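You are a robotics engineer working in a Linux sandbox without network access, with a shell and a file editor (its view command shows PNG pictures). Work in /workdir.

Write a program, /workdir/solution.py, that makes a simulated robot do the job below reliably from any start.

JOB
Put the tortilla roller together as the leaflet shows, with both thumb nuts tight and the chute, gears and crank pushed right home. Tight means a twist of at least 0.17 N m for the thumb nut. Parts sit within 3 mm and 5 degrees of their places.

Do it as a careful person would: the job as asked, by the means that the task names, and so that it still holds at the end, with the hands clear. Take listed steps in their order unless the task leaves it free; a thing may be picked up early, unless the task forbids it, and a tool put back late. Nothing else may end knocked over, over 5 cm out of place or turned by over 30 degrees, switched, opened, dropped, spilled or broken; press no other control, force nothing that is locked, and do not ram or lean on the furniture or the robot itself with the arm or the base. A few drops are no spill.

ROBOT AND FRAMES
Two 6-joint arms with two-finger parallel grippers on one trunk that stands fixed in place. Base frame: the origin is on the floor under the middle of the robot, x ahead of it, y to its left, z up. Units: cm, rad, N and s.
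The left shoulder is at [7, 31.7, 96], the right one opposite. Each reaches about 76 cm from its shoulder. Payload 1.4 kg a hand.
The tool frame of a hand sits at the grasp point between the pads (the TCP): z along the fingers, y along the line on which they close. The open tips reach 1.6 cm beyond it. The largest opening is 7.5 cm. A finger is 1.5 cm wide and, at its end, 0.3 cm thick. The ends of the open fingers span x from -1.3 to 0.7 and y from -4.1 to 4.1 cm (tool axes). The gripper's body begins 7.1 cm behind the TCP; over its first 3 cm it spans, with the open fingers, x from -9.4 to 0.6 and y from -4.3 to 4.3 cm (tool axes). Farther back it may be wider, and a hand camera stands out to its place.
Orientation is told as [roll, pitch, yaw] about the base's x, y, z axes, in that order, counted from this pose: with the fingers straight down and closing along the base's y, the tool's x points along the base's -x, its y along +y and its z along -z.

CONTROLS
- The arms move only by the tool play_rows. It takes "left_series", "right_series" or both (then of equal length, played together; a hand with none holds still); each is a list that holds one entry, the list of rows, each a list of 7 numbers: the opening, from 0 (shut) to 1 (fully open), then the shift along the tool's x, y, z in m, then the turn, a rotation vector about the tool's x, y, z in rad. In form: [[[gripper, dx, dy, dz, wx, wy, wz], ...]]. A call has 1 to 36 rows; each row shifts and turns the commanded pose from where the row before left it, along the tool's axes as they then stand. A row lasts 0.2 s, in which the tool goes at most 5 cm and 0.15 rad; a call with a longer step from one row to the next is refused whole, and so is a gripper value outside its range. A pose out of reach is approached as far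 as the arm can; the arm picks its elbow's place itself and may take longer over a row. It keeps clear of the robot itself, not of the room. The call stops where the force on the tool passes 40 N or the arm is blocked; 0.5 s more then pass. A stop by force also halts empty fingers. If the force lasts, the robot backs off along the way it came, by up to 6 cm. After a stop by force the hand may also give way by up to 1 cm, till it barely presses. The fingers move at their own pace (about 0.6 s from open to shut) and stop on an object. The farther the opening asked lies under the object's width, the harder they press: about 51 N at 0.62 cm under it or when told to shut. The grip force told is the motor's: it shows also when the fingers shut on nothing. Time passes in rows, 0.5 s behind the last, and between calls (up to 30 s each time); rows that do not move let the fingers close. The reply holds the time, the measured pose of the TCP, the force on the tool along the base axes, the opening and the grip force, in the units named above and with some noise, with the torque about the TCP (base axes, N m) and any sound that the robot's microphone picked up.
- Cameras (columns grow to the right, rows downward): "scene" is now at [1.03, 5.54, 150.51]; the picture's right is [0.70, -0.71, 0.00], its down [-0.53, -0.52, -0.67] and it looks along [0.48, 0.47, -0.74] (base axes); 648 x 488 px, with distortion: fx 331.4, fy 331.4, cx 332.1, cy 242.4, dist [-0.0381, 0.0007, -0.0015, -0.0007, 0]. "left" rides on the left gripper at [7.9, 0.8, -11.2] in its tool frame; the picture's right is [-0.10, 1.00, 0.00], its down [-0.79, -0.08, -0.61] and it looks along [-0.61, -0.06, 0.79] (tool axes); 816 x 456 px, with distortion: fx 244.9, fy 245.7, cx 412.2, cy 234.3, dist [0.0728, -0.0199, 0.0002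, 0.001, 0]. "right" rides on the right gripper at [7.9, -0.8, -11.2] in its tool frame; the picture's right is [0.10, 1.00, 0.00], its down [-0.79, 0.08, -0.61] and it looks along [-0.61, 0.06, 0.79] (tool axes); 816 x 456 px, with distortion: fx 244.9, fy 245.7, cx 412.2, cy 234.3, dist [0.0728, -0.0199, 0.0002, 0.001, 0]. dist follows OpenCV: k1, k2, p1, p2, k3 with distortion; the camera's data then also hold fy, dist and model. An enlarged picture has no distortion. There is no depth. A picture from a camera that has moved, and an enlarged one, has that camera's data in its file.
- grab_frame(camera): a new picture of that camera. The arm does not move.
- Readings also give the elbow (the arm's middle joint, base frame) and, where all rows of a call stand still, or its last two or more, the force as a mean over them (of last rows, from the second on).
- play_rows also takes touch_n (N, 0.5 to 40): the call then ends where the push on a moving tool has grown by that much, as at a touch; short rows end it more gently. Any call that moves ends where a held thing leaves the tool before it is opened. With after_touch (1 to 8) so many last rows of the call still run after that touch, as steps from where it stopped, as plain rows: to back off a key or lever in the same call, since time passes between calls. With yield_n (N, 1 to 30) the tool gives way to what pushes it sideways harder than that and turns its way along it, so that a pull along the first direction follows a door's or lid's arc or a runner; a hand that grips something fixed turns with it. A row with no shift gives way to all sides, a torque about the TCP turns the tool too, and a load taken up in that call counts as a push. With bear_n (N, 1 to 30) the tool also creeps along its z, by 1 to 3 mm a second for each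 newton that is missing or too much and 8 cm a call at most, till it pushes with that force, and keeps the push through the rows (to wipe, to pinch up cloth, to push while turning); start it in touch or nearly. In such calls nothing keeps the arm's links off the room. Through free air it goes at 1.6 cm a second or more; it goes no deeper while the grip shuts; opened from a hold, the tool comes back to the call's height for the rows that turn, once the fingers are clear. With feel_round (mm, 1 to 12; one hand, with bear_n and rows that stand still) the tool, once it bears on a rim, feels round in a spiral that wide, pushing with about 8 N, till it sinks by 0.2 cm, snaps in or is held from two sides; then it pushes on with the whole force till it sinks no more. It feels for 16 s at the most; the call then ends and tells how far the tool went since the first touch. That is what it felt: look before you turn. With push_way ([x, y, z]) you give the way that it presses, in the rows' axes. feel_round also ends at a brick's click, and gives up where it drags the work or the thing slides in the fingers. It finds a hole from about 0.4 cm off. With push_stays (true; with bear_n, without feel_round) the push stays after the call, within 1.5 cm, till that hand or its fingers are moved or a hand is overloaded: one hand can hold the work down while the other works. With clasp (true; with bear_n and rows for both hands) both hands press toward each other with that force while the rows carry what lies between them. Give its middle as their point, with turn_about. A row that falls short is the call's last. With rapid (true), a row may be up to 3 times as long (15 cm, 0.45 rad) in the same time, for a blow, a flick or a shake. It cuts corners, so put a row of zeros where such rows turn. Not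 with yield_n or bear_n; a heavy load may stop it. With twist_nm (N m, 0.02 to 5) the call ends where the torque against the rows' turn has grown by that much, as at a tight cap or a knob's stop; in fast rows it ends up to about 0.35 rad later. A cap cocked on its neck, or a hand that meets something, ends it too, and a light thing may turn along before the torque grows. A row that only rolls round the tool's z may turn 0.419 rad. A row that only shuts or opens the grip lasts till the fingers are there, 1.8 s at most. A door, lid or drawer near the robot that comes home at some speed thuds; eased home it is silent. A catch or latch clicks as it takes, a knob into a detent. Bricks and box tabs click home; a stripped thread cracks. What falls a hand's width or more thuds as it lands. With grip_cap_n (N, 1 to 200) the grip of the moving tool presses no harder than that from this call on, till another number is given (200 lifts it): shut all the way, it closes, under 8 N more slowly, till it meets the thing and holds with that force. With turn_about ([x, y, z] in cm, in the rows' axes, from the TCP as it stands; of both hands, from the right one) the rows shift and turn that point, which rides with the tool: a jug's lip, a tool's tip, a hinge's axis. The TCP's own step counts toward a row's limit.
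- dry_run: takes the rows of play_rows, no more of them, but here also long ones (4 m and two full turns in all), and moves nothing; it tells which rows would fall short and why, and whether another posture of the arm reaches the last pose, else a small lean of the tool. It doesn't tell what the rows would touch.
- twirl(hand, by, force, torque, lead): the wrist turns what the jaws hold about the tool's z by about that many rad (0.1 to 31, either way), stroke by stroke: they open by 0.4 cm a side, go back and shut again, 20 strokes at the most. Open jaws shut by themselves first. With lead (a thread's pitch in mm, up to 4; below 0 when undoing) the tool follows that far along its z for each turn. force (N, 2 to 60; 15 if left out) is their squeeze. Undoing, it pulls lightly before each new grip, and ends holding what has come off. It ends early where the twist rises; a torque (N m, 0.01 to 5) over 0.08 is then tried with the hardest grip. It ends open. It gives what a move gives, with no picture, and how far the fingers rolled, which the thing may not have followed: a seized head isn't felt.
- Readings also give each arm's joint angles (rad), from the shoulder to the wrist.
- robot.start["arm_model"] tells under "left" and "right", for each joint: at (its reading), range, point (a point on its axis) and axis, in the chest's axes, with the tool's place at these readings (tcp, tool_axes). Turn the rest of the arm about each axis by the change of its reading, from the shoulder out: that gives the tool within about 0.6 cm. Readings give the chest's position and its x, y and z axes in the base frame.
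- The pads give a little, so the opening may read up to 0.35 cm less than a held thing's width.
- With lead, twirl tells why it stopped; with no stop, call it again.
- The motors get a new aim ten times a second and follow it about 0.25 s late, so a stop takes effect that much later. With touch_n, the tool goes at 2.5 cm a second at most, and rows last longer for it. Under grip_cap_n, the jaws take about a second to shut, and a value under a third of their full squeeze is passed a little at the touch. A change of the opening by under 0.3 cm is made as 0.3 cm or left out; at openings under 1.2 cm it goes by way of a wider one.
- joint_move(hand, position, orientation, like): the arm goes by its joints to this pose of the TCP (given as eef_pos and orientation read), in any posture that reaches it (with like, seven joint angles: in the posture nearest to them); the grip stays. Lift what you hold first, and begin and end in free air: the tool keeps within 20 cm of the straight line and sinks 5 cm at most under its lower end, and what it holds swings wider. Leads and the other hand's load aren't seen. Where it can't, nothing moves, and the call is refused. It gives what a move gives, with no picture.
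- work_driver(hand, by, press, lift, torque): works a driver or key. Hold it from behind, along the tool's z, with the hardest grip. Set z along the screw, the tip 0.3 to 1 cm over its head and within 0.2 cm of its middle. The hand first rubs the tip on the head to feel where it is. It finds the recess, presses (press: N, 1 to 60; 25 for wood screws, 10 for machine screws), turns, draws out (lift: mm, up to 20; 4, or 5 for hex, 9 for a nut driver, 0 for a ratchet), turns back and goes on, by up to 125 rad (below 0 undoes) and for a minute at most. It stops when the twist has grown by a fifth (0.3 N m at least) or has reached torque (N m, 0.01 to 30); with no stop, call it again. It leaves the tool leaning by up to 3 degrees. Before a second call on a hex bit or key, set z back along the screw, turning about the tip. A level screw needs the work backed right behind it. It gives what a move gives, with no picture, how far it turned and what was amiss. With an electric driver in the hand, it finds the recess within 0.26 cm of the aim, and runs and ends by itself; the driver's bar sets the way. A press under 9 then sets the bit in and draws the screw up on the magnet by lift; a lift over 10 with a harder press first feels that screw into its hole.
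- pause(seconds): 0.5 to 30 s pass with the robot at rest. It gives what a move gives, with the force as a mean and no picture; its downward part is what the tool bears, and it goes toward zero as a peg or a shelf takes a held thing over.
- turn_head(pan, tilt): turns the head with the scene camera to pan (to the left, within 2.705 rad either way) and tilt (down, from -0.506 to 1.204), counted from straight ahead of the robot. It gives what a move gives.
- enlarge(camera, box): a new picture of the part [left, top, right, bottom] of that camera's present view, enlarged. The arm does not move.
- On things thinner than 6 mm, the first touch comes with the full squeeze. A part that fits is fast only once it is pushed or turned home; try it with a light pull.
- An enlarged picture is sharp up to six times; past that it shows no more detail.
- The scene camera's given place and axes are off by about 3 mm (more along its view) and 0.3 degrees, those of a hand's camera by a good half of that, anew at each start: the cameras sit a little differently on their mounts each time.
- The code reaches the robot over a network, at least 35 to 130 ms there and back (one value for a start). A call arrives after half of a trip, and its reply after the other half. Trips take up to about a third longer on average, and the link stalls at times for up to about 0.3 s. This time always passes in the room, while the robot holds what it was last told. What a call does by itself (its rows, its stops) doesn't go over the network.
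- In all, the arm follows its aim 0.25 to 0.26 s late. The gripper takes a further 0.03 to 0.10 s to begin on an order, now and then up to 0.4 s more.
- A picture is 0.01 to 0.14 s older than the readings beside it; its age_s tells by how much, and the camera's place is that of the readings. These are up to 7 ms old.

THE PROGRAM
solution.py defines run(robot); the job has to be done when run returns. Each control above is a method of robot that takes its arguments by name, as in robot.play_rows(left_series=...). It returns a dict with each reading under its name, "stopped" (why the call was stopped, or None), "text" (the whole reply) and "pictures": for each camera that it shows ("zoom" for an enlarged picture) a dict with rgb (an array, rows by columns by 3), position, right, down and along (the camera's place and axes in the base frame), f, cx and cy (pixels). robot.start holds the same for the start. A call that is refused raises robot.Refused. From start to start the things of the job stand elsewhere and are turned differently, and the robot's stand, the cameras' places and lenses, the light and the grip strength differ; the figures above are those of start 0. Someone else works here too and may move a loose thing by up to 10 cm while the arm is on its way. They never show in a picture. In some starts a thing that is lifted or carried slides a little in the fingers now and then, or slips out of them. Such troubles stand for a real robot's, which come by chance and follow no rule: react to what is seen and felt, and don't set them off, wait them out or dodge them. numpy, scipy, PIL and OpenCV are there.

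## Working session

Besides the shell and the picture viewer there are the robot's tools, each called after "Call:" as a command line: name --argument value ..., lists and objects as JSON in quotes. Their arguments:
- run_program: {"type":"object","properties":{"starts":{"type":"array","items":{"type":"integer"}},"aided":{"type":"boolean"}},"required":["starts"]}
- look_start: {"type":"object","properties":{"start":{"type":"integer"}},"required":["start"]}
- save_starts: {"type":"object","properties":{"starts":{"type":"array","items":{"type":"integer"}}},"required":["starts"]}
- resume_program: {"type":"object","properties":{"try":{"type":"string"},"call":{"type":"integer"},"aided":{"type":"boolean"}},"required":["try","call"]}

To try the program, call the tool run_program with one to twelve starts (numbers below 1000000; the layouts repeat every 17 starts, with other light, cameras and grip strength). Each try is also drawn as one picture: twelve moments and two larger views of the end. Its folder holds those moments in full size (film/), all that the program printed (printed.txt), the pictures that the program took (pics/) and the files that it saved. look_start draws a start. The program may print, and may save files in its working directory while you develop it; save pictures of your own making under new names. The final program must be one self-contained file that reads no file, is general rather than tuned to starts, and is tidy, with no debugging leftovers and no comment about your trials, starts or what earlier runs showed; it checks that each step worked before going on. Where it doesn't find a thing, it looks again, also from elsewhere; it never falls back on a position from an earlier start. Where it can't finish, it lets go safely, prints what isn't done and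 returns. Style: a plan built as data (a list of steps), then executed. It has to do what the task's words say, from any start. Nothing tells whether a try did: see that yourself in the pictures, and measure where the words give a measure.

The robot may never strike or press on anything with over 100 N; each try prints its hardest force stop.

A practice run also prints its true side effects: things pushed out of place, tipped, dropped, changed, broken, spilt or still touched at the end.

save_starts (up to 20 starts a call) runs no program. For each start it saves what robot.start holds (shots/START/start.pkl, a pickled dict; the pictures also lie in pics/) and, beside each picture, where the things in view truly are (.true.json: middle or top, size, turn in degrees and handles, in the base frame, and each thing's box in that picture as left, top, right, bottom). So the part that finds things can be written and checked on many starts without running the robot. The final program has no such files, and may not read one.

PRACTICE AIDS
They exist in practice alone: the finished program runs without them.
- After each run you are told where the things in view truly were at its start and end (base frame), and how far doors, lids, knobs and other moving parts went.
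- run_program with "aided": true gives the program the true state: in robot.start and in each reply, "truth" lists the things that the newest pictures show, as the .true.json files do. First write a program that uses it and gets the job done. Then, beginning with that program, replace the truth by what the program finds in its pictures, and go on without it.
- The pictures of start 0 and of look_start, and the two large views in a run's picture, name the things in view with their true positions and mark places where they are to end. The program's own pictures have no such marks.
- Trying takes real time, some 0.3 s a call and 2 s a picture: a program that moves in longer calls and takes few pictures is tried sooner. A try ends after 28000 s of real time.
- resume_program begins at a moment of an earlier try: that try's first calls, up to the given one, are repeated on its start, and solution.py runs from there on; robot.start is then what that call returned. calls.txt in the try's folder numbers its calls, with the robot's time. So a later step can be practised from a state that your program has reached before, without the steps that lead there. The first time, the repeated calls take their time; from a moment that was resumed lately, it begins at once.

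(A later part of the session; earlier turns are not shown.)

```bash
cd /workdir && cat src/f_room.py src/g_plan.py
```

```text
# ---------------------------------------------------------------- the room, and ways through it

class Trouble(Exception):
    """Something went otherwise than planned."""


class Part:
    def __init__(self, kind, pose=None):
        self.kind, self.pose, self.slot = kind, pose, None
        self.tumbled, self.missed_at = False, []

    @property
    def solids(self):
        return placed(self.kind.solids, self.pose)

    @property
    def centre(self):
        return moved(self.pose, self.kind.middle)

    def corners(self, border=0.0):
        return moved(self.pose, corners(self.kind.shape.low - border, self.kind.shape.high + border))


ROBOT_SOLIDS = [box((-20, -41, 0), (16, 41, 89)), rod(8, 89, 160, (-1, 0))]
WORKTOP = [box((-60, -26, -5), (60, 60, -0.3)), box((-80, -80, -74), (-49, 60, 120)), box((54, -60, -74), (90, 60, 18))]
BACKDROP = [box((-32, 0, 0), (32, 20, 32), shift(0, 14, 0) @ turn(X, -20 * DEG))]


class Room:
    """Where the frame, the parts and the arms are; `hands` are the arms that are ready for work."""

    def __init__(self, link):
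        self.link, self.head, self.arms = link, Head(link), [Arm(link, name) for name in SIDES]
        self.frame, self.board, self.leaflet = None, Part(BOARD), Part(LEAFLET)
        self.parts = [self.leaflet, self.board, *map(Part, (CHUTE, HOPPER, PLAIN, FORMING, CRANK, BAR, BAR, GEAR, GEAR, NUT, NUT))]
        self.hands, self.carry, self.done = [], None, set()

    def part_in(self, slot):
        return next((part for part in self.parts if part.slot == slot.name), None)

    def ground(self, point):
        on_board = self.board.pose is not None and (np.abs(moved(inverse(self.board.pose), point))[:2] < BOARD.shape.high[:2]).all()
        return TABLE + BOARD_TOP * on_board

    def obstacles(self, arm, without=(), more=()):
        solids = ROBOT_SOLIDS + list(more)
        if self.frame is not None:
            solids = solids + placed(WORKTOP + FRAME_SOLIDS + BACKDROP * (self.leaflet.pose is None), self.frame)
        solids = solids + [solid for part in self.parts if part.pose is not None and part not in without for solid in part.solids]
        return Obstacles(solids + [solid for other in self.arms if arm not in (None, other) for solid in other.solids()])

    def sights(self, without=()):
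        return [(part.kind.shape, part.pose) for part in self.parts if part.pose is not None and part not in without]

    def arm_balls(self):
        balls = [arm.silhouette(arm.angles, arm.opening) for arm in self.arms]
        return np.vstack([centres for centres, _ in balls]), np.concatenate([radii for _, radii in balls]) + 0.25

    def scene(self, points, without=(), least=0.17):
        """A scene picture of these points that knows what stands in the way."""
        view = self.head.look(points, least)
        view.blocked_by, view.balls = self.sights(without), self.arm_balls()
        return view


def clearance(arm, angles, opening, obstacles, load=None, far=2.0):
    """The least gap between the obstacles and the arm with its load (points in the tool's axes), for a stack of angles."""
    centres, radii = arm.balls(angles, opening)
    least = np.minimum(*((obstacles.distance(centres[..., some, :], far + radii[some].max()) - radii[some]).min(-1)
                         for some in (radii < 1.4, radii >= 1.4)))
    if load is not None:
        tools = links(arm.side, angles)[-1]
        points = load @ np.swapaxes(tools[..., :3, :3], -1, -2) + tools[..., None, :3, 3]
        least = np.minimum(least, obstacles.distance(points, far).min(-1))
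    return least


def raised(arm, angles, up, back):
    """Joint angles with the hand higher and nearer, and leaning forward as far as the wrist needs it."""
    outward = np.array([np.cos(angles[0]), np.sin(angles[0]), 0])
    pose = shift(*(up * Z - back * outward)) @ links(arm.side, angles)[-1]
    options = angles_for(arm.side, np.array([turn(np.cross(outward, Z), lean, pose[:3, 3]) @ pose for lean in np.arange(12) * 0.08]))
    return list(options[arm.slack(options) > 0.04][:1])


def route(arm, start, end, opening, obstacles, load=None, gap_wanted=1.8):
    """A short list of joint angles from start to end with free straight ways between them, or None."""
    ends = np.array([start, end])
    room_at_ends = np.minimum(clearance(arm, ends, opening, obstacles, load), gap_wanted)
    centres_at_ends = arm.balls(ends, opening)[0]

    def free(a, b):
        angles = np.linspace(a, b, int(norm((b - a) * JOINT_LEVERS) / 1.2) + 3)
        away = np.linalg.norm(arm.balls(angles, opening)[0][:, None, 0] - centres_at_ends[:, 0], axis=2)
        needed = np.minimum((room_at_ends - 0.1 - 0.3 * np.abs(room_at_ends) + 0.15 * away).min(1), gap_wanted)
        return (clearance(arm, angles, opening, obstacles, load) >= needed).all()

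    nodes = [start, end]
    for angles in (start, end, (start + end) / 2):
        for up, back in ((2, 0), (5, 0), (9, 0), (14, 0), (20, 4), (2, 5), (8, 7), (14, 12), (24, 15)):
            nodes += raised(arm, angles, up, back)
    chance = np.random.default_rng(0)
    for _ in range(3):
        nodes = nodes[:2] + [q for q in nodes[2:] if arm.slack(q) > 0.04 and free(q, q)]
        lengths = np.linalg.norm((np.array(nodes)[:, None] - np.array(nodes)) * JOINT_LEVERS, axis=2) + 3
        proven = np.zeros(lengths.shape, bool)
        for _ in range(150):
            before = dijkstra(lengths, indices=1, return_predecessors=True)[1]
            if before[0] < 0:
                break
            way = [0]
            while way[-1] != 1:
                way.append(before[way[-1]])
            for a, b in zip(way, way[1:]):
                if not proven[a, b] and not free(nodes[a], nodes[b]):
                    lengths[a, b] = lengths[b, a] = np.inf
                    break
                proven[a, b] = proven[b, a] = True
            else:
                return [nodes[k] for k in way]
        nodes += [q + chance.normal(size=6) * [0.25, 0.2, 0.25, 0.3, 0.4, 0.6] for q in nodes[:30]]
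    return None


# ---------------------------------------------------------------- choosing an arm and a hold

HOVER, REACH_IN, LET_GO = 4.0, 1.2, 0.7
DETOUR = 7
DOWNWARD = np.diag([-1.0, 1, -1])
RESTING_SPOTS = [(x, y) for x in range(-36, 37, 6) for y in (-19, -15, -9, -2, 5)]


class Entry:
    """A way to put a part in or down: its poses from where it hovers to where it is let go, and its price."""

    def __init__(self, poses, cost=0.0, final=True):
        self.poses, self.cost, self.final = np.array(poses), cost, final


class Hold:
    """An arm's grip on a part; `same` is the turn, one that leaves the part as it is, for which the grip is told."""

    def __init__(self, arm, kind, same, which, cost):
        self.arm, self.same, self.cost = arm, kind.alike[same], cost
        self.grip, self.width, self.firm = kind.grips[which], kind.widths[which], kind.costs[which] < SLIGHT


def strain(arm, tools):
    """Joint angles for tool poses (moments last), and a price that rises near the joints' limits."""
    angles = angles_for(arm.side, tools)
    slack = arm.slack(angles).min(-1)
    return angles, np.where((slack > 0.05) & (tools[..., -1, 2, 2] < 0.1), 0.12 / np.maximum(slack, 0.05), np.inf)


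def squeeze(gaps):
    return np.where(gaps > 0.04, 0.25 / (np.maximum(gaps, 0) + 0.12), np.inf)


def pick_costs(room, arm, part, pose, wanted=slice(None), roughly=False):
    """The price of each of the kind's grips (columns) on the part at this pose, for each of its like turns (rows)."""
    kind = part.kind
    tools = (pose @ kind.alike)[:, None] @ kind.grips[wanted]
    if roughly:
        return strain(arm, tools[:, :, None])[1] + kind.costs[wanted]
    angles, costs = strain(arm, np.stack([tools, tools @ shift(z=-1.5), tools @ shift(z=-HOVER), shift(z=1.5) @ tools], 2))
    reached = np.isfinite(costs)
    if reached.any():
        floor = box((-15, -15, -2), (15, 15, 0), shift(*pose[:2, 3], moved(pose, kind.skin)[:, 2].min()))
        openings = np.broadcast_to(kind.widths[wanted], costs.shape)[reached, None] + REACH_IN
        obstacles = room.obstacles(None, [part], placed(kind.solids, pose) + [floor])
        costs[reached] += squeeze(clearance(arm, angles[reached][:, :3], openings, obstacles).min(1))
    return costs + kind.costs[wanted]


def entry_costs(room, arm, part, entry, turns, grips_, widths, roughly=False):
    """The price of the entry for each grip (columns), with the part turned in each of these ways (rows)."""
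    tools = np.moveaxis((entry.poses[:, None] @ turns)[:, :, None] @ grips_, 0, 2)
    leaving = tools[:, :, -1:] @ np.array([shift(z=z) for z in (0, -1.5, -3)])
    angles, costs = strain(arm, np.concatenate([tools, leaving], 2))
    openings = np.broadcast_to(widths[:, None] + LET_GO * (np.arange(angles.shape[2]) >= len(entry.poses)), angles.shape[:3])
    if np.isfinite(costs).any() and not roughly:
        obstacles = room.obstacles(None, [part])
        for moments, weight in ((slice(-3, -2), 1), (slice(None), 0.5)):
            left = np.isfinite(costs)
            if left.any():
                costs[left] += weight * squeeze(clearance(arm, angles[left][:, moments], openings[left][:, moments], obstacles).min(1))
    return costs + entry.cost


class Planner:
    """Finds the cheapest way to bring a part to one of its entries: at once, or by way of a free place on the table."""

    def __init__(self, room, part, entries):
        self.room, self.part, self.kind, self.entries = room, part, part.kind, entries
        self.endings = {}
        self.firm = np.flatnonzero(self.kind.costs < SLIGHT)

    def ending(self, arm):
        """What the cheapest entry costs with each grip."""
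        if arm not in self.endings:
            kind, costs = self.kind, np.full(len(self.kind.grips), np.inf)
            costs[self.firm] = np.min([entry_costs(self.room, arm, self.part, entry, kind.alike, kind.grips[self.firm], kind.widths[self.firm])
                                       for entry in self.entries], axis=(0, 1))
            self.endings[arm] = costs
        return self.endings[arm]

    def onward(self, pose, roughly):
        """What it costs to bring the part in from this pose; if no grip does that, to bring it on at all."""
        costs = []
        for arm in self.room.arms:
            endings = np.minimum(self.ending(arm), 2 * DETOUR)[self.firm]
            costs.append((pick_costs(self.room, arm, self.part, pose, self.firm, roughly) + endings).min())
        return min(costs)

    def gaps(self, poses):
        """How far the part stays from all that stands on the table, at these poses."""
        points = self.kind.skin[::2] @ np.swapaxes(poses[..., :3, :3], -1, -2) + poses[..., None, :3, 3]
        points[..., 2] = np.maximum(points[..., 2], TABLE + 0.9)
        edge = moved(inverse(self.room.frame), points)[..., 1] - TABLE_LOW[1]
        return np.minimum(self.room.obstacles(None, [self.part]).distance(points, 1.2), edge).min(-1)

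    def resting_places(self):
        """Entries that set the part down somewhere free."""
        rests = self.kind.rests[1:2] if self.kind is GEAR else self.kind.rests[:2 if self.kind is CRANK else 1]
        yaws = [0] if self.kind is NUT else np.arange(0, 90, 30) if self.kind is GEAR else np.arange(0, 360, 30)
        poses = np.array([self.room.frame @ shift(x, y) @ turn(Z, yaw * DEG) @ rest for x, y in RESTING_SPOTS for yaw in yaws for rest in rests])
        return [Entry([shift(z=3) @ pose, pose], 0, False) for pose in poses[self.gaps(poses) > 1.1]]

    def shifts(self, pose):
        """Entries that move the part a little way, barely lifted."""
        centre, lift, steps = moved(pose, self.kind.middle), shift(z=0.5), np.arange(-15, 16, 3)
        drop = TABLE - moved(pose, self.kind.skin)[:, 2].min()
        ends = [shift(x, y, drop) @ turn(Z, yaw * DEG, centre) @ pose for x in steps for y in steps for yaw in (-40, -20, 0, 20, 40)]
        ends = np.array(ends)[self.gaps(np.array(ends)) > 0.8]
        ways = np.array([[lift @ between(pose, shift(z=max(-drop, 0)) @ end, share) for share in np.linspace(0, 1, 7)] + [end] for end in ends])
        ways = ways[self.gaps(ways[:, :-1]).min(1) > min(0.5, self.gaps(lift @ pose) - 0.1)] if len(ways) else ways
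        return [Entry(way, 0.1 * norm(gap(pose, way[-1]) * [1, 1, 1, 10, 10, 10]), False) for way in ways]

    def best_detour(self, arm, entries, turns, grips_, widths, costs):
        """The cheapest of these entries for grips with these prices, counting what follows: (price, entry, turn, grip)."""
        rough = [(entry_costs(self.room, arm, self.part, entry, turns, grips_, widths, True) + costs).min() for entry in entries]
        rough = [price + self.onward(entry.poses[-1], True) if np.isfinite(price) else price for price, entry in zip(rough, entries)]
        best = (np.inf, None, None, None)
        for k in np.argsort(rough)[:120]:
            if rough[k] + 2.5 >= best[0]:
                break
            prices = entry_costs(self.room, arm, self.part, entries[k], turns, grips_, widths) + costs
            if np.isfinite(prices.min()) and (price := prices.min() + self.onward(entries[k].poses[-1], False)) < best[0]:
                best = (price, entries[k], *np.unravel_index(prices.argmin(), prices.shape))
        return best

    def hold(self, arms, near=None):
        """The cheapest hold on the lying part, or None; with `near`, one that is turned much like this tool pose."""
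        kind, pose, picks, holds = self.kind, self.part.pose, {}, []
        for arm in arms:
            picks[arm] = costs = pick_costs(self.room, arm, self.part, pose)
            if near is not None:
                costs += 8 * np.linalg.norm(((pose @ kind.alike)[:, None] @ kind.grips - near)[..., :3, :3], axis=(2, 3))
            if np.isfinite(costs).any():
                costs = costs + self.ending(arm)
                holds.append(Hold(arm, kind, *np.unravel_index(costs.argmin(), costs.shape), costs.min()))
        for firm, arm in itertools.product((True, False), arms):
            costs = np.where((kind.costs < SLIGHT) == firm, picks[arm], np.inf)
            if costs.min() + DETOUR + 4 >= min((hold.cost for hold in holds), default=np.inf):
                continue
            some = np.argsort(costs, axis=None)[:min(np.isfinite(costs).sum(), 60)]
            same, which = np.unravel_index(some, costs.shape)
            entries, turns = (self.resting_places(), kind.alike) if firm else (self.shifts(pose), np.eye(4)[None])
            price, _, _, k = self.best_detour(arm, entries, turns, kind.alike[same] @ kind.grips[which], kind.widths[which], costs.flat[some])
            if k is not None:
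                holds.append(Hold(arm, kind, same[k], which[k], price + DETOUR))
        return min((hold for hold in holds if np.isfinite(hold.cost)), key=lambda hold: hold.cost, default=None)

    def entry(self, carry, rest_first=False):
        """The cheapest entry for the part as it truly lies in the hand, or None."""
        grip, width, turns = inverse(carry.held)[None], np.array([carry.width]), self.kind.alike
        price, entry, same = np.inf, None, None
        if carry.firm and not rest_first:
            prices = np.array([entry_costs(self.room, carry.arm, self.part, one, turns, grip, width)[:, 0] for one in self.entries])
            k, same = np.unravel_index(prices.argmin(), prices.shape)
            price, entry = prices.min(), self.entries[k]
        if price > DETOUR + 4:
            entries, some = (self.resting_places(), turns) if carry.firm else (self.shifts(carry.lay), np.eye(4)[None])
            detour = self.best_detour(carry.arm, entries, some, grip, width, 0)
            if detour[0] + DETOUR < price:
                price, entry, same, turns = detour[0], detour[1], detour[2], some
        return Entry(entry.poses @ turns[same], entry.cost, entry.final) if np.isfinite(price) else None


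def viewpoints(room, arm, target, distances, gap_wanted):
    """Joint angles from which the hand's camera sees the target just past the fingers, and where the camera then is."""
    bearing = np.arctan2(target[1] - 30 * arm.side, target[0] - 6)
    turns = np.array([(bearing + swing, -lean, roll) for swing in np.arange(-3, 4) * 0.4 for lean in np.arange(0, 1.5, 0.2)
                      for roll in np.arange(-4, 5) * 0.4])
    axes = Rotation.from_euler('ZYZ', turns).as_matrix() @ DOWNWARD
    tools = np.tile(np.eye(4), (len(distances), len(axes), 1, 1))
    tools[..., :3, :3] = axes
    for k, distance in enumerate(distances):
        tools[k, :, :3, 3] = target - axes @ (arm.mount[:3, 3] + distance * np.array([-0.33, 0, 0.944]))
    angles = angles_for(arm.side, tools.reshape(-1, 4, 4))
    angles = angles[arm.slack(angles) > 0.15]
    angles = angles[clearance(arm, angles, WIDEST, room.obstacles(arm), far=gap_wanted + 1) > gap_wanted] if len(angles) else angles
    return angles, (links(arm.side, angles)[-1] @ arm.mount)[:, :3, 3]
```

```bash
cd /workdir && cat src/i_hands.py
```

```text
# ---------------------------------------------------------------- handling parts

FRAME_BOX = corners((-9, -8, 3), (9, 8, 14))
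FIT_FLOOR = np.diag(np.array([0.012] * 3 + [0.0006] * 3) ** 2)
OFFERS = list(zip(np.vstack([np.zeros((2, 2)), circle(0.13, 5), circle(0.24, 5, start=0.6)]), itertools.cycle((0, 0, 0.08, -0.08))))


def travel(room, arm, end, pace=3.5):
    """Takes the arm round everything to these joint angles, with the part that it holds."""
    carry = room.carry if room.carry and room.carry.arm is arm else None
    load = carry and moved(carry.held, carry.part.kind.skin)
    way = route(arm, arm.angles, end, max(arm.opening, arm.asked), room.obstacles(arm, [carry and carry.part]), load)
    if way is None:
        raise Trouble(f'the {arm.name} arm finds no free way')
    stopped = arm.follow(way, pace)
    if stopped:
        raise Trouble(f'the {arm.name} arm was stopped: {stopped}')


def park(room, but=None):
    for arm in room.arms:
        if arm is not but and norm(arm.angles - arm.home) > 0.1:
            travel(room, arm, arm.home)


def go_to(room, arm, tool):
    park(room, arm)
    travel(room, arm, angles_for(arm.side, tool))


def sight(room, arm, points=None, without=(), more=()):
    """Looks at the frame, and so learns where the hand truly is. Returns the view, or None if the frame isn't made out."""
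    view = arm.look(moved(room.frame, FRAME_BOX) if points is None else points)
    view.blocked_by += room.sights(without) + list(more)
    pivot = moved(room.frame, (0, 0, 8))
    fit = Fit(FRAME, room.frame, [view], 1.5 * arm.doubt(pivot), pivot=pivot, most=1200)
    if fit.match < 0.5 or fit.count < 120:
        return None
    arm.learn(room.frame @ inverse(fit.pose) @ arm.pose, fit.spread + FIT_FLOOR, pivot)
    view.pose, view.blocked_by = arm.pose @ arm.mount, [(hand_shape(arm.opening), arm.pose)]
    return view


def close_up(room, arm, points, without):
    view = arm.look(points)
    view.blocked_by += room.sights([room.board, *without]) + [(FRAME, room.frame)]
    return view


def tools_at(point, azimuths, leans, rolls, contact):
    """Tool poses that put the contact (tool axes) on the point, leaning from straight down toward each azimuth."""
    turns = np.array([(azimuth, -lean, roll) for azimuth in azimuths for lean in leans for roll in rolls])
    tools = np.tile(np.eye(4), (len(turns), 1, 1))
    tools[:, :3, :3] = Rotation.from_euler('ZYZ', turns).as_matrix() @ DOWNWARD
    tools[:, :3, 3] = point - tools[:, :3, :3] @ contact
    return tools


def effort(arm, angles):
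    return np.linalg.norm((angles - arm.angles) * JOINT_LEVERS, axis=1) / 60 + 0.1 / arm.slack(angles)


def calibrate(room, arm):
    """Shows the frame to the hand's camera in a few unlike postures; tells whether it was made out in enough of them."""
    arm.check_mount()
    tried, seen = [], 0
    for _ in range(8):
        options = viewpoints(room, arm, moved(room.frame, (0, 0, 7)), (28, 34) if seen else (32, 40), 4 if seen else 6)[0]
        if not len(options) or seen == 4:
            break
        price = effort(arm, options)
        for angles in tried:
            price += 4 * np.exp(-np.linalg.norm((options - angles) * [2, 2, 2, 1.5, 1.5, 0.8], axis=1))
        travel(room, arm, options[np.argmin(price)])
        tried.append(arm.angles)
        seen += sight(room, arm) is not None
    return seen >= 3


def calibrate_arms(room):
    for arm in room.arms:
        park(room, arm)
        if arm not in room.hands and calibrate(room, arm):
            room.hands.append(arm)
    if not room.hands:
        raise Trouble('neither hand makes out the frame')


def look_from(room, target, price_of, distances=(18, 22), arms=None):
    """Takes a hand's camera to where it sees the target freely, from a direction with a low price. Returns the arm."""
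    obstacles, offers = room.obstacles(None), []
    for arm in arms or room.hands:
        angles, eyes = viewpoints(room, arm, target, distances, 2.5)
        if len(angles):
            ways = (eyes - target) / np.linalg.norm(eyes - target, axis=1, keepdims=True)
            gaps = obstacles.distance(target + ways[:, None] * np.arange(3, 16.0)[:, None], 1.0).min(1)
            prices = effort(arm, angles) + price_of(ways) + 5 * (1 - np.maximum(gaps, 0))
            offers.append((prices.min(), arm, angles[prices.argmin()]))
    if not offers:
        raise Trouble('no hand can look there')
    _, arm, angles = min(offers, key=lambda offer: offer[0])
    park(room, arm)
    arm.asked = WIDEST
    travel(room, arm, angles)
    return arm


def best_of(fits):
    return max(fits, key=lambda fit: fit.match)


def phases(kind):
    """The turns from which to fit a part with teeth or ridges."""
    pitch = {GEAR: TOOTH, NUT: RIDGE}.get(kind)
    return [turn(kind.axle, share * pitch) for share in (0, -1 / 3, 1 / 3)] if pitch else [np.eye(4)]


def fit_lying(kind, pose, view, shifts, yaw, most=700):
    """Fits a part that lies on a level surface. A gear is fitted by its patch of colour first, then by its teeth."""
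    def doubt(shifts, yaw):
        free = leeway(pose, shifts, (0.005, 0.005, yaw))
        return free if kind.axle is None else np.column_stack([free, np.append(np.zeros(3), pose[:3, :3] @ kind.axle * 0.05)])

    if kind is GEAR and shifts[0] > 0.2:
        patches = view.stencil('gold', 0.7 * view.focal[0] / moved(inverse(view.pose), pose[:3, 3])[2])
        pose = Fit(GEAR_BLANK, pose, [patches], leeway(pose, shifts, (0.005, 0.005, yaw)), most=280).pose
        shifts, yaw = np.minimum(shifts, 0.15), min(yaw, 0.05)
    return best_of(Fit(kind.shape, pose @ phase, [view], doubt(shifts, yaw), most=most) for phase in phases(kind))


def end_match(kind, pose, view):
    """How well the two tips of a roller show where they would be with it lying this way round."""
    lengthwise, scores = unit(np.subtract(*view.project(moved(pose, (X, -X))))), []
    for spin in np.arange(12) * np.pi / 24:
        outline = Outline(kind.shape, pose @ turn(X, spin), view, 2500)
        x = outline.points[:, 0]
        tips = ((x < kind.shape.low[0] + 0.15) | (x > kind.shape.high[0] - 0.15)) & (np.abs(outline.across @ lengthwise) > 0.6)
        scores.append(outline.support()[tips].sum() / (tips.sum() + 3) if tips.any() else 0)
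    return np.mean(np.sort(scores)[-4:])


def right_way_round(kind, pose, view, margin=0.0):
    other = turn(Z, np.pi, pose[:3, 3]) @ pose
    return other if end_match(kind, other, view) > end_match(kind, pose, view) + margin else pose


def refit(room, arm, part, shifts=(0.5, 0.5, 0.35), yaw=0.06):
    """Looks at a lying part from the hand and corrects its pose. Returns the view."""
    view = close_up(room, arm, part.corners(1.0 + shifts[0]), [part])
    fit = fit_lying(part.kind, part.pose, view, shifts, yaw)
    if fit.match < 0.65 or fit.weakest < 0.45:
        wider = fit_lying(part.kind, part.pose, view, (1.2, 1.2, 0.3), 0.15)
        fit = wider if wider.match > fit.match + 0.05 else fit
    if fit.match < 0.5 or fit.weakest < 0.3 or fit.count < 60:
        part.missed_at.append(part.centre)
        raise Trouble(f'the {part.kind.name} is not where it was')
    part.pose = fit.pose
    return view


class Carry:
    """A part in a hand; `held` is its pose in the tool's axes, `lay` where it was picked up."""

    def __init__(self, room, part, hold):
        self.room, self.part, self.arm, self.width, self.firm = room, part, hold.arm, hold.width, hold.firm
        self.lay, self.match = part.pose @ hold.same, 0.7
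        self.held = inverse(hold.grip)

    @property
    def pose(self):
        return self.arm.pose @ self.held

    def tool_for(self, pose):
        return pose @ inverse(self.held)

    def gripping(self):
        return self.width < 0.5 or self.width - 0.6 < self.arm.opening < self.width + 0.5

    def block(self, view):
        view.blocked_by = view.blocked_by[:1] + self.room.sights([self.part, self.room.board]) + [(FRAME, self.room.frame)]
        return view

    def inspect(self):
        """Looks closely at how the part lies in the hand."""
        kind, tool, best = self.part.kind, self.arm.pose, None
        if not self.gripping():
            raise Trouble(f'the {kind.name} is not between the fingers')
        self.part.pose = self.pose
        view, askew = self.block(self.arm.look(self.part.corners(1.0))), 0.015 if self.firm else 0.1
        for scale in (1, 3, 8):
            doubt = leeway(tool, np.array([0.15, 0.04, 0.15]) * scale, np.array([askew, 0.04, askew]) * scale, tool)
            fit = Fit(kind.shape, self.pose, [view], doubt, pivot=moved(tool, (0, 0, 1)))
            if best is None or fit.match + fit.weakest > best.match + best.weakest + 0.08:
                best = fit
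            if best.match > self.match - 0.07 and best.weakest > 0.45:
                break
        if best.match < 0.45 or best.weakest < 0.25 or best.count < 40:
            raise Trouble(f'the {kind.name} has slipped')
        self.held, self.part.pose, self.match = inverse(tool) @ best.pose, best.pose, best.match

    def has_slid(self, view):
        """Whether a wider view shows the part elsewhere in the hand than it was."""
        tool = self.arm.pose
        doubt = np.hstack([leeway(tool, (0.1, 0.1, 0.01), 0, view.pose)[:, :3], leeway(tool, 0, (0.01, 0.03, 0.01), tool)[:, 3:]])
        fit = Fit(self.part.kind.shape, self.pose, [self.block(view)], doubt)
        change = doubt @ fit.state
        return fit.match < self.match - 0.1 or norm(change[:3]) > 0.06 or norm(change[3:]) * self.part.kind.size > 0.15

    def bring(self, pose):
        travel(self.room, self.arm, angles_for(self.arm.side, self.tool_for(pose)), 2.5)

    def watch(self):
        """Looks at the part with the scene camera, and so learns where the hand is."""
        view = self.room.scene(self.part.corners(1.0), [self.part])
        view.blocked_by.append((FRAME, self.room.frame))
        pivot = self.part.centre
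        fit = Fit(self.part.kind.shape, self.pose, [view], 2 * self.arm.doubt(pivot), pivot=pivot)
        if fit.match < 0.55 or fit.count < 120:
            return False
        self.arm.learn(self.tool_for(fit.pose), fit.spread + 9 * FIT_FLOOR, pivot)
        return True

    def measure(self):
        """Finds the part's pose from what the cameras see of it and of the frame."""
        self.part.pose = self.pose
        points = np.vstack([self.part.corners(0.5), moved(self.room.frame, FRAME_BOX)])
        view = sight(self.room, self.arm, points, [self.part], [(self.part.kind.shape, self.pose)])
        if view is None or not self.gripping() or self.has_slid(view):
            self.inspect()
        known = (self.part.kind.size > 12 and self.watch()) or view is not None
        self.part.pose = self.pose
        return known

    def align(self, pose, within):
        for _ in range(3):
            known = self.measure()
            miss = gap(self.pose, pose)
            if known and norm(miss[:3]) < within and norm(miss[3:]) * max(self.part.kind.size, 6) < 3 * within:
                return
            self.arm.glide(self.tool_for(pose))

    def offer(self, near, inside):
        """Offers the part to its opening, each time a little elsewhere, till it has gone in. Tells whether it has."""
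        way = unit((inside - near)[:3, 3])
        across = np.linalg.svd(way[None])[2][1:]
        for offset, twist in OFFERS:
            aside = nudge(np.append(offset @ across, way * twist * (self.part.kind in (GEAR, CRANK))), near[:3, 3])
            self.arm.play([self.tool_for(shift(*-way * back) @ aside @ near) for back in (0.5, 0.5, 0.25, 0.05)])
            self.measure()
            self.arm.play([self.tool_for(aside @ between(near, inside, share)) for share in (0, 0.05, 0.15, 0.3, 0.5, 0.75, 1)])
            self.measure()
            miss = gap(inside, self.pose)
            if miss[:3] @ way > -0.33 and norm(across @ miss[:3]) < 0.3 and norm(across @ miss[3:]) < 0.12:
                return True
            self.arm.glide(shift(*-way * (0.4 + norm((inside - near)[:3, 3]))) @ self.arm.pose)
        return False

    def lead(self, pose, touch=10):
        """Takes the part slowly to the pose, unless it meets something."""
        self.arm.glide(self.tool_for(pose), 0.4, touch_n=touch)

    def short_of(self, pose, way):
        return float((pose[:3, 3] - self.pose[:3, 3]) @ way)

    def press(self, way, force, **options):
        self.arm.bear(way, force, **options)
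        self.arm.bear(way, 1, 4)

    def let_go(self):
        self.part.pose, self.room.carry = self.pose, None
        self.arm.grip(self.width + LET_GO)
        self.arm.glide(self.arm.pose @ shift(z=-3), 0.6)


def hover(room, planner):
    """Takes a hand over the lying part and makes sure of its place. Returns the hold to take."""
    part = planner.part
    for _ in range(3):
        hold, believed = planner.hold(room.hands), part.pose
        if hold is None:
            break
        arm, tool = hold.arm, believed @ hold.same @ hold.grip @ shift(z=-HOVER)
        wide = min(hold.width + 3, WIDEST)
        arm.asked = wide if clearance(arm, angles_for(arm.side, tool), wide, room.obstacles(None)) > 0.7 else hold.width + REACH_IN
        go_to(room, arm, tool)
        if norm(part.centre - room.frame[:3, 3]) < 22:
            sight(room, arm)
        view = refit(room, arm, part)
        if part.kind in (PLAIN, FORMING):
            part.pose = right_way_round(part.kind, part.pose, view, 0.1)
        hold = planner.hold([arm], arm.pose)
        if hold is not None and norm(gap(tool, part.pose @ hold.same @ hold.grip @ shift(z=-HOVER)) * [1, 1, 1, 5, 5, 5]) < 2.5:
            return hold
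    raise Trouble(f'no hand can take the {part.kind.name}')


def pick(room, planner):
    part, hold = planner.part, hover(room, planner)
    arm, grip = hold.arm, hold.same @ hold.grip
    arm.asked = hold.width + REACH_IN
    arm.glide(part.pose @ grip @ shift(z=-2))
    refit(room, arm, part, (0.15, 0.15, 0.15), 0.02)
    arm.play([part.pose @ grip @ shift(z=z) for z in (-1.8, -1.6, -1.2, -0.7, -0.25, 0)])
    arm.home_in(part.pose @ grip, 0.12, 1)
    arm.grip(0)
    room.carry = carry = Carry(room, part, hold)
    arm.glide(shift(z=1.5 if hold.firm else 0.4) @ arm.pose, 0.5)
    carry.inspect()
    part.missed_at = []
    return carry


def put_down(carry, entry):
    if carry.firm:
        carry.bring(entry.poses[0])
        carry.inspect()
    for pose in entry.poses[1:]:
        carry.arm.glide(carry.tool_for(pose), 0.6)
    carry.let_go()
    carry.part.pose = shift(z=TABLE - moved(entry.poses[-1], carry.part.kind.skin)[:, 2].min()) @ entry.poses[-1]
```

```bash
cd /workdir && cat src/k_steps.py src/z_main.py
```

```text
# ---------------------------------------------------------------- the ways in: poses to pass, and how to seat the part

def chute_entries(goal):
    return [Entry([goal @ shift(0, y, z) for y, z in ((-13.8, 1.7), (-8.9, 1.7), (-5.4, 1.3), (-5.4, 0))])]


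def roller_entries(goal):
    return [Entry([shift(z=z) @ goal for z in (4.35, *np.linspace(2.65, drop, 5))], 1.5 * drop) for drop in np.arange(6) * 0.3]


def bar_entries(goal):
    return [Entry([shift(z=z) @ goal for z in (3.5, 2.5, 1.6, 0)])]


def nut_entries(goal):
    return [Entry([shift(z=z) @ goal for z in (2.5, 1.5, 0.65)])]


def gear_entries(goal):
    return [Entry([goal @ shift(-out) for out in (3.4, 2.3, 1.4, short)], cost) for short, cost in ((0, 0), (0.45, 1.5), (0.85, 2.5))]


def crank_entries(goal):
    return [Entry([goal @ M @ shift(out) for out in (3.8, 2.6, 1.7, short)], short + 1 - (goal @ M)[2, 2])
            for short in (0, 0.5, 1.0) for M in spins(X, 4)]


def hopper_entries(goal):
    return [Entry([shift(z=z) @ goal for z in (4.5, 2.4, 1.5, 0)])]


def seat_chute(carry, poses, way):
    carry.lead(poses[1], 15)
    carry.align(poses[1], 0.15)
    for pose in poses[2:]:
        carry.lead(pose, 12)
    carry.measure()
    return carry.short_of(poses[-1], way) < 1 and carry.short_of(poses[-1], -Z) < 0.6


def seat_roller(carry, poses, way):
    carry.arm.home_in(carry.tool_for(poses[1]), 0.1, pace=0.5)
    for _ in range(2):
        carry.lead(poses[-1])
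        carry.measure()
        ends = moved(carry.pose, (WALL_X * X, -WALL_X * X))[:, 2]
        if ends.max() < min(poses[-1][2, 3] + 0.6, TABLE + WALL_TOP + 0.1):
            return True
    return False


def seat_firmly(carry, poses, way):
    """Offers the part to its opening and feeds it on along the way, with a wiggle where it catches."""
    if not carry.offer(poses[1], poses[2]):
        return False
    for wiggle in (0, 0.06, -0.06):
        end = shift(*way * 0.1) @ turn(way, wiggle, poses[-1][:3, 3]) @ poses[-1]
        carry.lead(end, 9)
        carry.measure()
        if carry.short_of(poses[-1], way) < 0.3:
            return True
    return False


def seat_nut(carry, poses, way):
    """Sets the nut on the tip of its stud and gives it a first turn, pressing lightly."""
    arm = carry.arm
    if not carry.offer(poses[1], poses[2]):
        return False
    start = [turn(Z, -0.1 * k, carry.pose[:3, 3]) @ shift(z=-0.03 * min(k, 4)) @ arm.pose for k in range(1, 9)]
    angles = angles_for(arm.side, np.array(start))
    free = (arm.slack(angles) > 0.03) & (clearance(arm, angles, arm.opening, carry.room.obstacles(arm, [carry.part])) > 0.05)
    if free[0]:
        arm.play(start[:np.cumprod(free).sum()])
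    return True


# ---------------------------------------------------------------- the steps

def home_of(room, slot, pose=None):
    """The slot's place, turned as the given pose is about the axis that the part may turn on."""
    home = room.frame @ shift(*slot.place)
    if pose is None:
        return home
    if slot.kind.axle is None and slot.shaft is None:
        return min(home @ slot.kind.alike, key=lambda M: norm(gap(M, pose)[3:]))
    axle = Z if slot.kind is NUT else X
    if (home[:3, :3] @ axle) @ (pose[:3, :3] @ axle) < 0 and slot.kind is GEAR:
        home = home @ turn(Z, np.pi)
    return home @ turn(axle, turn_of(inverse(home) @ pose) @ axle)


def gauge(room, slot):
    """How far from home the part in this slot sits, as the scene camera sees it with the arms parked."""
    part, out = room.part_in(slot), room.frame[:3, :3] @ slot.out
    home = home_of(room, slot, part.pose)
    park(room)
    view = register(room, 0.2, part.corners(1.0))
    if view is None:
        raise Trouble('the frame is not made out')
    view.blocked_by = room.sights([part]) + [(FRAME, room.frame)]

    def best(poses, spin):
        shifts = 0.05 + 0.15 * np.abs(slot.out) + 0.08 * X
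        doubt = leeway(home, shifts, (spin, 0.006, 0.006), room.frame)
        return best_of(Fit(part.kind.shape, pose, [view], doubt, pivot=pose[:3, 3], most=500) for pose in poses)

    turns = {CRANK: np.arange(-6, 7) * 0.2, GEAR: np.arange(-1, 2) * TOOTH / 3}.get(part.kind, [0])
    believed = shift(*out * ((part.pose - home)[:3, 3] @ out)) @ home
    spin = 0.08 if part.kind is CRANK else 0.03 if slot.shaft else 0.006
    home = home_of(room, slot, best([believed @ turn(X, angle) for angle in turns], spin).pose)
    fit = best([shift(*out * far) @ home for far in np.arange(0, slot.loose + 1, 0.45)], spin)
    far = float((fit.pose - home)[:3, 3] @ out)
    if fit.match < 0.45 or far > slot.loose:
        part.slot, part.tumbled = None, True
        raise Trouble(f'the {part.kind.name} is not in its place')
    part.pose = shift(*out * far * (far > 0.3)) @ home_of(room, slot, fit.pose)
    return far


def read_square(room, slot, attempt):
    """Looks closely at the square end of the roller that takes this slot's part. Returns how far it is turned."""
    axle, side = home_of(room, slot.shaft), np.sign(slot.place[0])
    wanted = room.frame[:3, :3] @ unit((side * (0.85, 0.5, 0.7)[attempt % 3], -0.35, (0.45, 0.75, 0.6)[attempt % 3]))
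    target = moved(axle, side * 9.8 * X)
    arm = look_from(room, target, lambda ways: -5 * ways @ wanted)
    sight(room, arm)
    view = close_up(room, arm, target + corners((-2, -2, -1), (2, 2, 1)), [room.part_in(slot.shaft)])
    stub = axle if side < 0 else axle @ shift(RIGHT_END - LEFT_END) @ turn(Z, np.pi)
    doubt = leeway(axle, (0.15, 0.06, 0.06), (0.12, 0.004, 0.004), axle)
    fit = best_of(Fit(STUB, stub @ turn(X, k * np.pi / 12), [view], doubt) for k in range(6))
    if fit.match < 0.5:
        raise Trouble('the end of the roller is not made out')
    across = fit.pose[:3, 1] @ axle[:3, :3]
    return np.arctan2(across[2], across[1])


def read_hole(room, part):
    """Looks at the gear's face and finds how its square hole is turned."""
    for steep in (0.75, 0.55, 0.9):
        arm = look_from(room, part.centre, lambda ways: 5 * np.abs(np.abs(ways @ part.pose[:3, 0]) - steep))
        view = refit(room, arm, part)
        poses, scores = part.pose @ np.array(spins(X, 28)[:7]), []
        for pose in poses:
            outline = Outline(GEAR.shape, pose, view, 4000)
            hole = np.linalg.norm(outline.points[:, 1:], axis=1) < 0.8
            scores.append(outline.support()[hole].sum() / (hole.sum() + 3))
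        if max(scores) > max(0.35, 1.15 * sorted(scores)[-2]):
            part.pose = poses[np.argmax(scores)]
            return
    raise Trouble('the hole of the gear is not made out')


def choose_part(room, slot):
    """The loose part of the slot's kind that is easiest to take."""
    def price(part):
        grip = min(pick_costs(room, arm, part, part.pose).min() for arm in room.hands)
        return min(grip, 20) + 0.05 * norm(part.centre - home_of(room, slot)[:3, 3])

    parts = [part for part in room.parts if part.kind is slot.kind and part.slot is None and part.pose is not None]
    if not parts:
        raise Trouble(f'no {slot.kind.name} is to be seen')
    return min(parts, key=price)


def put_in(room, slot):
    """Fetches a part and seats it in the slot, setting it down on the way where it needs another grip."""
    part, way, misses = choose_part(room, slot), -room.frame[:3, :3] @ slot.out, 0
    for _ in range(8):
        if room.carry is None:
            goal = home_of(room, slot) @ turn(X, read_square(room, slot, misses) if slot.shaft else 0)
            if part.kind is GEAR:
                read_hole(room, part)
            planner, misses_here = Planner(room, part, slot.entries(goal)), 0
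            pick(room, planner)
        carry = room.carry
        entry = planner.entry(carry, rest_first=misses_here == 2)
        if entry is None:
            raise Trouble(f'the {part.kind.name} cannot be brought in with this grip')
        if not entry.final:
            put_down(carry, entry)
            continue
        carry.bring(entry.poses[0])
        carry.align(entry.poses[0], 0.25)
        if slot.seat(carry, entry.poses, way):
            carry.let_go()
            part.slot = slot.name
            gauge(room, slot)
            return
        misses, misses_here = misses + 1, misses_here + 1
        for pose in entry.poses[1::-1]:
            carry.arm.glide(carry.tool_for(pose), 0.6)
    raise Trouble(f'the {part.kind.name} does not go in')


def reach_to_push(room, part, tools, opening, way, far):
    """Takes the fingertips just short of the part with the best of these tool poses. Returns the arm and that pose."""
    stages = np.stack([shift(*way * share) @ tools for share in (-2, -0.7, far / 2, far)], 1)
    around = room.obstacles(None, [other for other in room.parts if other is part or other.kind in (PLAIN, FORMING)])
    offers = []
    for arm in room.hands:
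        angles, prices = strain(arm, stages)
        gaps = clearance(arm, angles[:, :2], opening, room.obstacles(None)), clearance(arm, angles[:, 2:], opening, around)
        prices = prices + squeeze(gaps[0].min(1)) + squeeze(gaps[1].min(1))
        offers.append((prices.min(), arm, prices.argmin()))
    price, arm, best = min(offers, key=lambda offer: offer[0])
    if not np.isfinite(price):
        raise Trouble(f'no hand can push the {part.kind.name}')
    arm.asked = opening
    arm.grip(opening)
    go_to(room, arm, stages[best, 0])
    sight(room, arm)
    arm.home_in(stages[best, 1])
    return arm, tools[best]


def push_chute(room, part, way, far):
    """Pushes on the chute's slope with the shut fingertips, which slip on a little once it is home."""
    azimuths = heading(room.frame) + np.arange(60, 121, 15) * DEG
    tools = tools_at(moved(part.pose, (0, -5.5, 0.95)), azimuths, np.arange(35, 61, 5) * DEG, [0], np.array([0.6, 0, FINGER_END]))
    arm, tool = reach_to_push(room, part, tools, 0, way, far + 1.3)
    arm.glide(shift(*way * 0.5) @ tool, 0.4)
    arm.glide(shift(*way * (far + 1.3) - Z * (0.15 + 0.04 * far)) @ tool, 0.4, touch_n=15)
    arm.glide(shift(z=0.5) @ arm.pose @ shift(z=-3), 0.6)


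def push_hub(room, part, way, far):
    """Pushes a gear or the crank along its shaft with a fingertip on either side of the hole."""
    face = part.pose[:3, 3] - way * (0.8 if part.kind is GEAR else 2.2)
    downs = [rotation(way * tilt * DEG) @ -Z for tilt in range(-70, 71, 5)]
    tools = np.array([rigid(np.array([way, np.cross(z, way), z]).T, face) @ turn(Y, lean * DEG) @ shift(-0.6, 0, -1.45)
                      for z in downs for lean in (15, 25, 35, 45)])
    arm, tool = reach_to_push(room, part, tools, 1.4, way, far)
    arm.bear(way, 11, 12)
    arm.bear(way, 1, 4)
    arm.glide(shift(*-way * 2) @ arm.pose, 0.6)


def push_home(room, slot):
    part, way = room.part_in(slot), -room.frame[:3, :3] @ slot.out
    for _ in range(3):
        far = max((home_of(room, slot) - part.pose)[:3, 3] @ way, 0)
        (push_chute if part.kind is CHUTE else push_hub)(room, part, way, far)
        part.pose = shift(*way * far) @ part.pose
        if gauge(room, slot) < (0.15 if part.kind is CHUTE else 0.2):
            return
    raise Trouble(f'the {part.kind.name} does not go home')


NUT_OPENING, TIGHT = 3.4, 0.42


def best_stroke(room, nut):
    """The arm and the tool poses for the longest clockwise stroke round the nut's axis."""
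    point, obstacles, offers = moved(nut.pose, (0, 0, 1.25)), room.obstacles(None, [nut]), []
    for arm, lean, roll in itertools.product(room.hands, np.arange(0, 56, 5) * DEG, (0, np.pi)):
        azimuths = np.arctan2(point[1] - 30 * arm.side, point[0] - 6) + np.arange(180, -180, -5) * DEG
        tools = tools_at(point, azimuths, [lean], [roll], np.array([-0.1, 0, 1.1]))
        angles = angles_for(arm.side, tools)
        free = arm.slack(angles) > 0.08
        if free.any():
            free[free] = clearance(arm, angles[free], NUT_OPENING, obstacles) > 0.15
            run_ = max(np.split(np.arange(len(free)), np.flatnonzero(~free)), key=len)[1:]
            offers.append((len(run_) - 6 * lean, arm, tools[run_]))
    worth, arm, tools = max(offers, key=lambda offer: offer[0], default=(0, None, None))
    if worth < 4:
        raise Trouble('no hand can turn the nut')
    return arm, tools


def nut_height(room, arm, nut, seat):
    sight(room, arm)
    view = close_up(room, arm, nut.corners(1.0), [nut])
    doubt = leeway(seat, (0.05, 0.05, 0.2), (0.01, 0.01, 0.06))
    fit = best_of(Fit(NUT.shape, nut.pose @ phase, [view], doubt) for phase in phases(NUT))
    if fit.match < 0.45:
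        nut.slot, nut.tumbled = None, True
        raise Trouble('the nut is not on its stud')
    return np.clip(fit.pose[2, 3] - seat[2, 3], 0, 1)


def tighten(room, slot):
    """Runs the nut down stroke by stroke; where it resists, twists it on little by little and measures the torque."""
    nut, seat = room.part_in(slot), home_of(room, slot)
    arm, tools = best_stroke(room, nut)
    first, sweep = shift(z=seat[2, 3] - nut.pose[2, 3]) @ tools[0], (len(tools) - 1) * 5 * DEG
    high, resists, tight = nut.pose[2, 3] - seat[2, 3], False, False

    def tool_at(angle):
        return turn(Z, -angle, seat[:3, 3]) @ shift(z=high) @ first

    def twist():
        return arm.told('wrist_torque')[2] + np.cross((arm.pose - seat)[:3, 3] / 100, arm.force)[2]

    def stroke(start, end, opening, pace, **options):
        angles = start + (end - start) * np.array([0, 0, *eased(int(abs(end - start) / pace) + 3)])
        return arm.play([tool_at(angle) for angle in angles], [opening] * len(angles), rapid=True, **options)

    arm.asked = NUT_OPENING
    go_to(room, arm, shift(z=2.5) @ tool_at(0))
    for count in range(int(12 * 2 * np.pi / sweep)):
        if count % 5 == 0:
            high = nut_height(room, arm, nut, seat)
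        arm.home_in(tool_at(0), 0.3)
        before = arm.pose
        if resists:
            arm.grip(0)
            for _ in range(min(int(sweep / 0.06), 9)):
                arm.play([turn(Z, -0.06, seat[:3, 3]) @ arm.pose])
                if tight := twist() > TIGHT:
                    break
            resists = twist() > TIGHT / 2
        else:
            resists = stroke(0, sweep, 0, 0.16 if high < 0.12 else 0.28, twist_nm=0.7 * TIGHT) or twist() > 0.7 * TIGHT
        if tight or abs(arm.opening - 2.25) > 0.4:
            break
        turned = np.clip(wrap(-turn_of(arm.pose @ inverse(before))[2] - sweep / 2) + sweep / 2, 0, sweep)
        high = max(high - 0.1 * turned / (2 * np.pi), 0)
        nut.pose = shift(z=high) @ seat
        stroke(turned, 0, NUT_OPENING, 0.33)
    arm.grip(NUT_OPENING)
    arm.glide(shift(z=2.5) @ arm.pose, 0.6)
    if gauge(room, slot) > 0.25 or not tight:
        raise Trouble('the nut is not tight')


# ---------------------------------------------------------------- the plan
# A slot gives a part's place in the machine's axes, the way out of it, how far out the part may sit once it is
# let go, the ways in, how to seat the part, and the roller whose square end it goes on.

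Slot = collections.namedtuple('Slot', 'name kind place out loose entries seat shaft', defaults=[None])
Step = collections.namedtuple('Step', 'title action slot', defaults=[None])

BASE = Slot('base', CHUTE, (0, -1.1, BASE_TOP), -Y, 6.6, chute_entries, seat_chute)
REAR = Slot('rear', PLAIN, (0, AXLE_Y, AXLE_HEIGHT), Z, 0.4, roller_entries, seat_roller)
FRONT = Slot('front', FORMING, (0, -AXLE_Y, AXLE_HEIGHT), Z, 0.4, roller_entries, seat_roller)
LEFT_WALL = Slot('left wall', BAR, (-STUD_X, 0, 10.2), Z, 0.4, bar_entries, seat_firmly)
RIGHT_WALL = Slot('right wall', BAR, (STUD_X, 0, 10.2), Z, 0.4, bar_entries, seat_firmly)
LEFT_STUD = Slot('left stud', NUT, (-STUD_X, 0, 12.2), Z, 1.1, nut_entries, seat_nut)
RIGHT_STUD = Slot('right stud', NUT, (STUD_X, 0, 12.2), Z, 1.1, nut_entries, seat_nut)
REAR_SQUARE = Slot('rear square', GEAR, (-9.4, AXLE_Y, AXLE_HEIGHT), -X, 1.7, gear_entries, seat_firmly, REAR)
FRONT_SQUARE = Slot('front square', GEAR, (-9.4, -AXLE_Y, AXLE_HEIGHT), -X, 1.7, gear_entries, seat_firmly, FRONT)
RIGHT_SQUARE = Slot('right square', CRANK, (8.7, -AXLE_Y, AXLE_HEIGHT), X, 1.9, crank_entries, seat_firmly, FRONT)
RODS = Slot('rods', HOPPER, (0, 0, 9.2), Z, 0.3, hopper_entries, seat_firmly)

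PLAN = [
    Step('find the frame', locate_frame),
    Step('find the parts', survey),
    Step('learn where the hands truly are', calibrate_arms),
    Step('set the chute on the base', put_in, BASE),
    Step('push the chute home', push_home, BASE),
    Step('lay the plain roller in the rear slots', put_in, REAR),
    Step('lay the forming roller in the front slots', put_in, FRONT),
    Step('put a bearing bar on the left wall', put_in, LEFT_WALL),
    Step('put a bearing bar on the right wall', put_in, RIGHT_WALL),
    Step('start a thumb nut on the left stud', put_in, LEFT_STUD),
    Step('tighten the left thumb nut', tighten, LEFT_STUD),
    Step('start a thumb nut on the right stud', put_in, RIGHT_STUD),
    Step('tighten the right thumb nut', tighten, RIGHT_STUD),
    Step('put a gear on the plain roller', put_in, REAR_SQUARE),
    Step('push the rear gear home', push_home, REAR_SQUARE),
    Step('put a gear on the forming roller', put_in, FRONT_SQUARE),
    Step('push the front gear home', push_home, FRONT_SQUARE),
    Step('put the crank on the forming roller', put_in, RIGHT_SQUARE),
    Step('push the crank home', push_home, RIGHT_SQUARE),
    Step('set the hopper on the rods', put_in, RODS),
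]
MOST_SETBACKS = 4


def free_the_hands(room):
    """Sets down whatever is still held, and parks the arms."""
    carry = room.carry
    if carry is not None:
        try:
            carry.inspect()
            entry = Planner(room, carry.part, []).entry(carry, rest_first=True)
            if entry is not None:
                put_down(carry, entry)
        except Trouble:
            carry.part.tumbled = True
        if room.carry is not None:
            carry.let_go()
    park(room)


def is_done(room, step):
    return step.title in room.done and (step.slot is None or room.part_in(step.slot) is not None)


def attempt(room, step, after_setback):
    if after_setback and room.hands:
        free_the_hands(room)
        survey(room)
    if step.slot is None:
        step.action(room)
    else:
        room.done -= {other.title for other in PLAN[PLAN.index(step):] if other.slot is step.slot}
        step.action(room, step.slot)
    room.done.add(step.title)


def work(room, refused):
    setbacks, failed = collections.Counter(), False
    while step := next((step for step in PLAN if not is_done(room, step)), None):
        try:
            attempt(room, step, failed)
            failed = False
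        except (Trouble, refused) as trouble:
            print(f'Setback at "{step.title}": {trouble}.')
            setbacks[step.title] += 1
            failed = True
            if setbacks[step.title] > MOST_SETBACKS:
                return


def run(robot):
    room = Room(Link(robot))
    work(room, robot.Refused)
    try:
        free_the_hands(room)
    except (Trouble, robot.Refused) as trouble:
        print(f'The hands are not clear: {trouble}.')
    undone = [step.title for step in PLAN if not is_done(room, step)]
    print('Not done: ' + '; '.join(undone) + '.' if undone else 'The tortilla roller is put together.')
```

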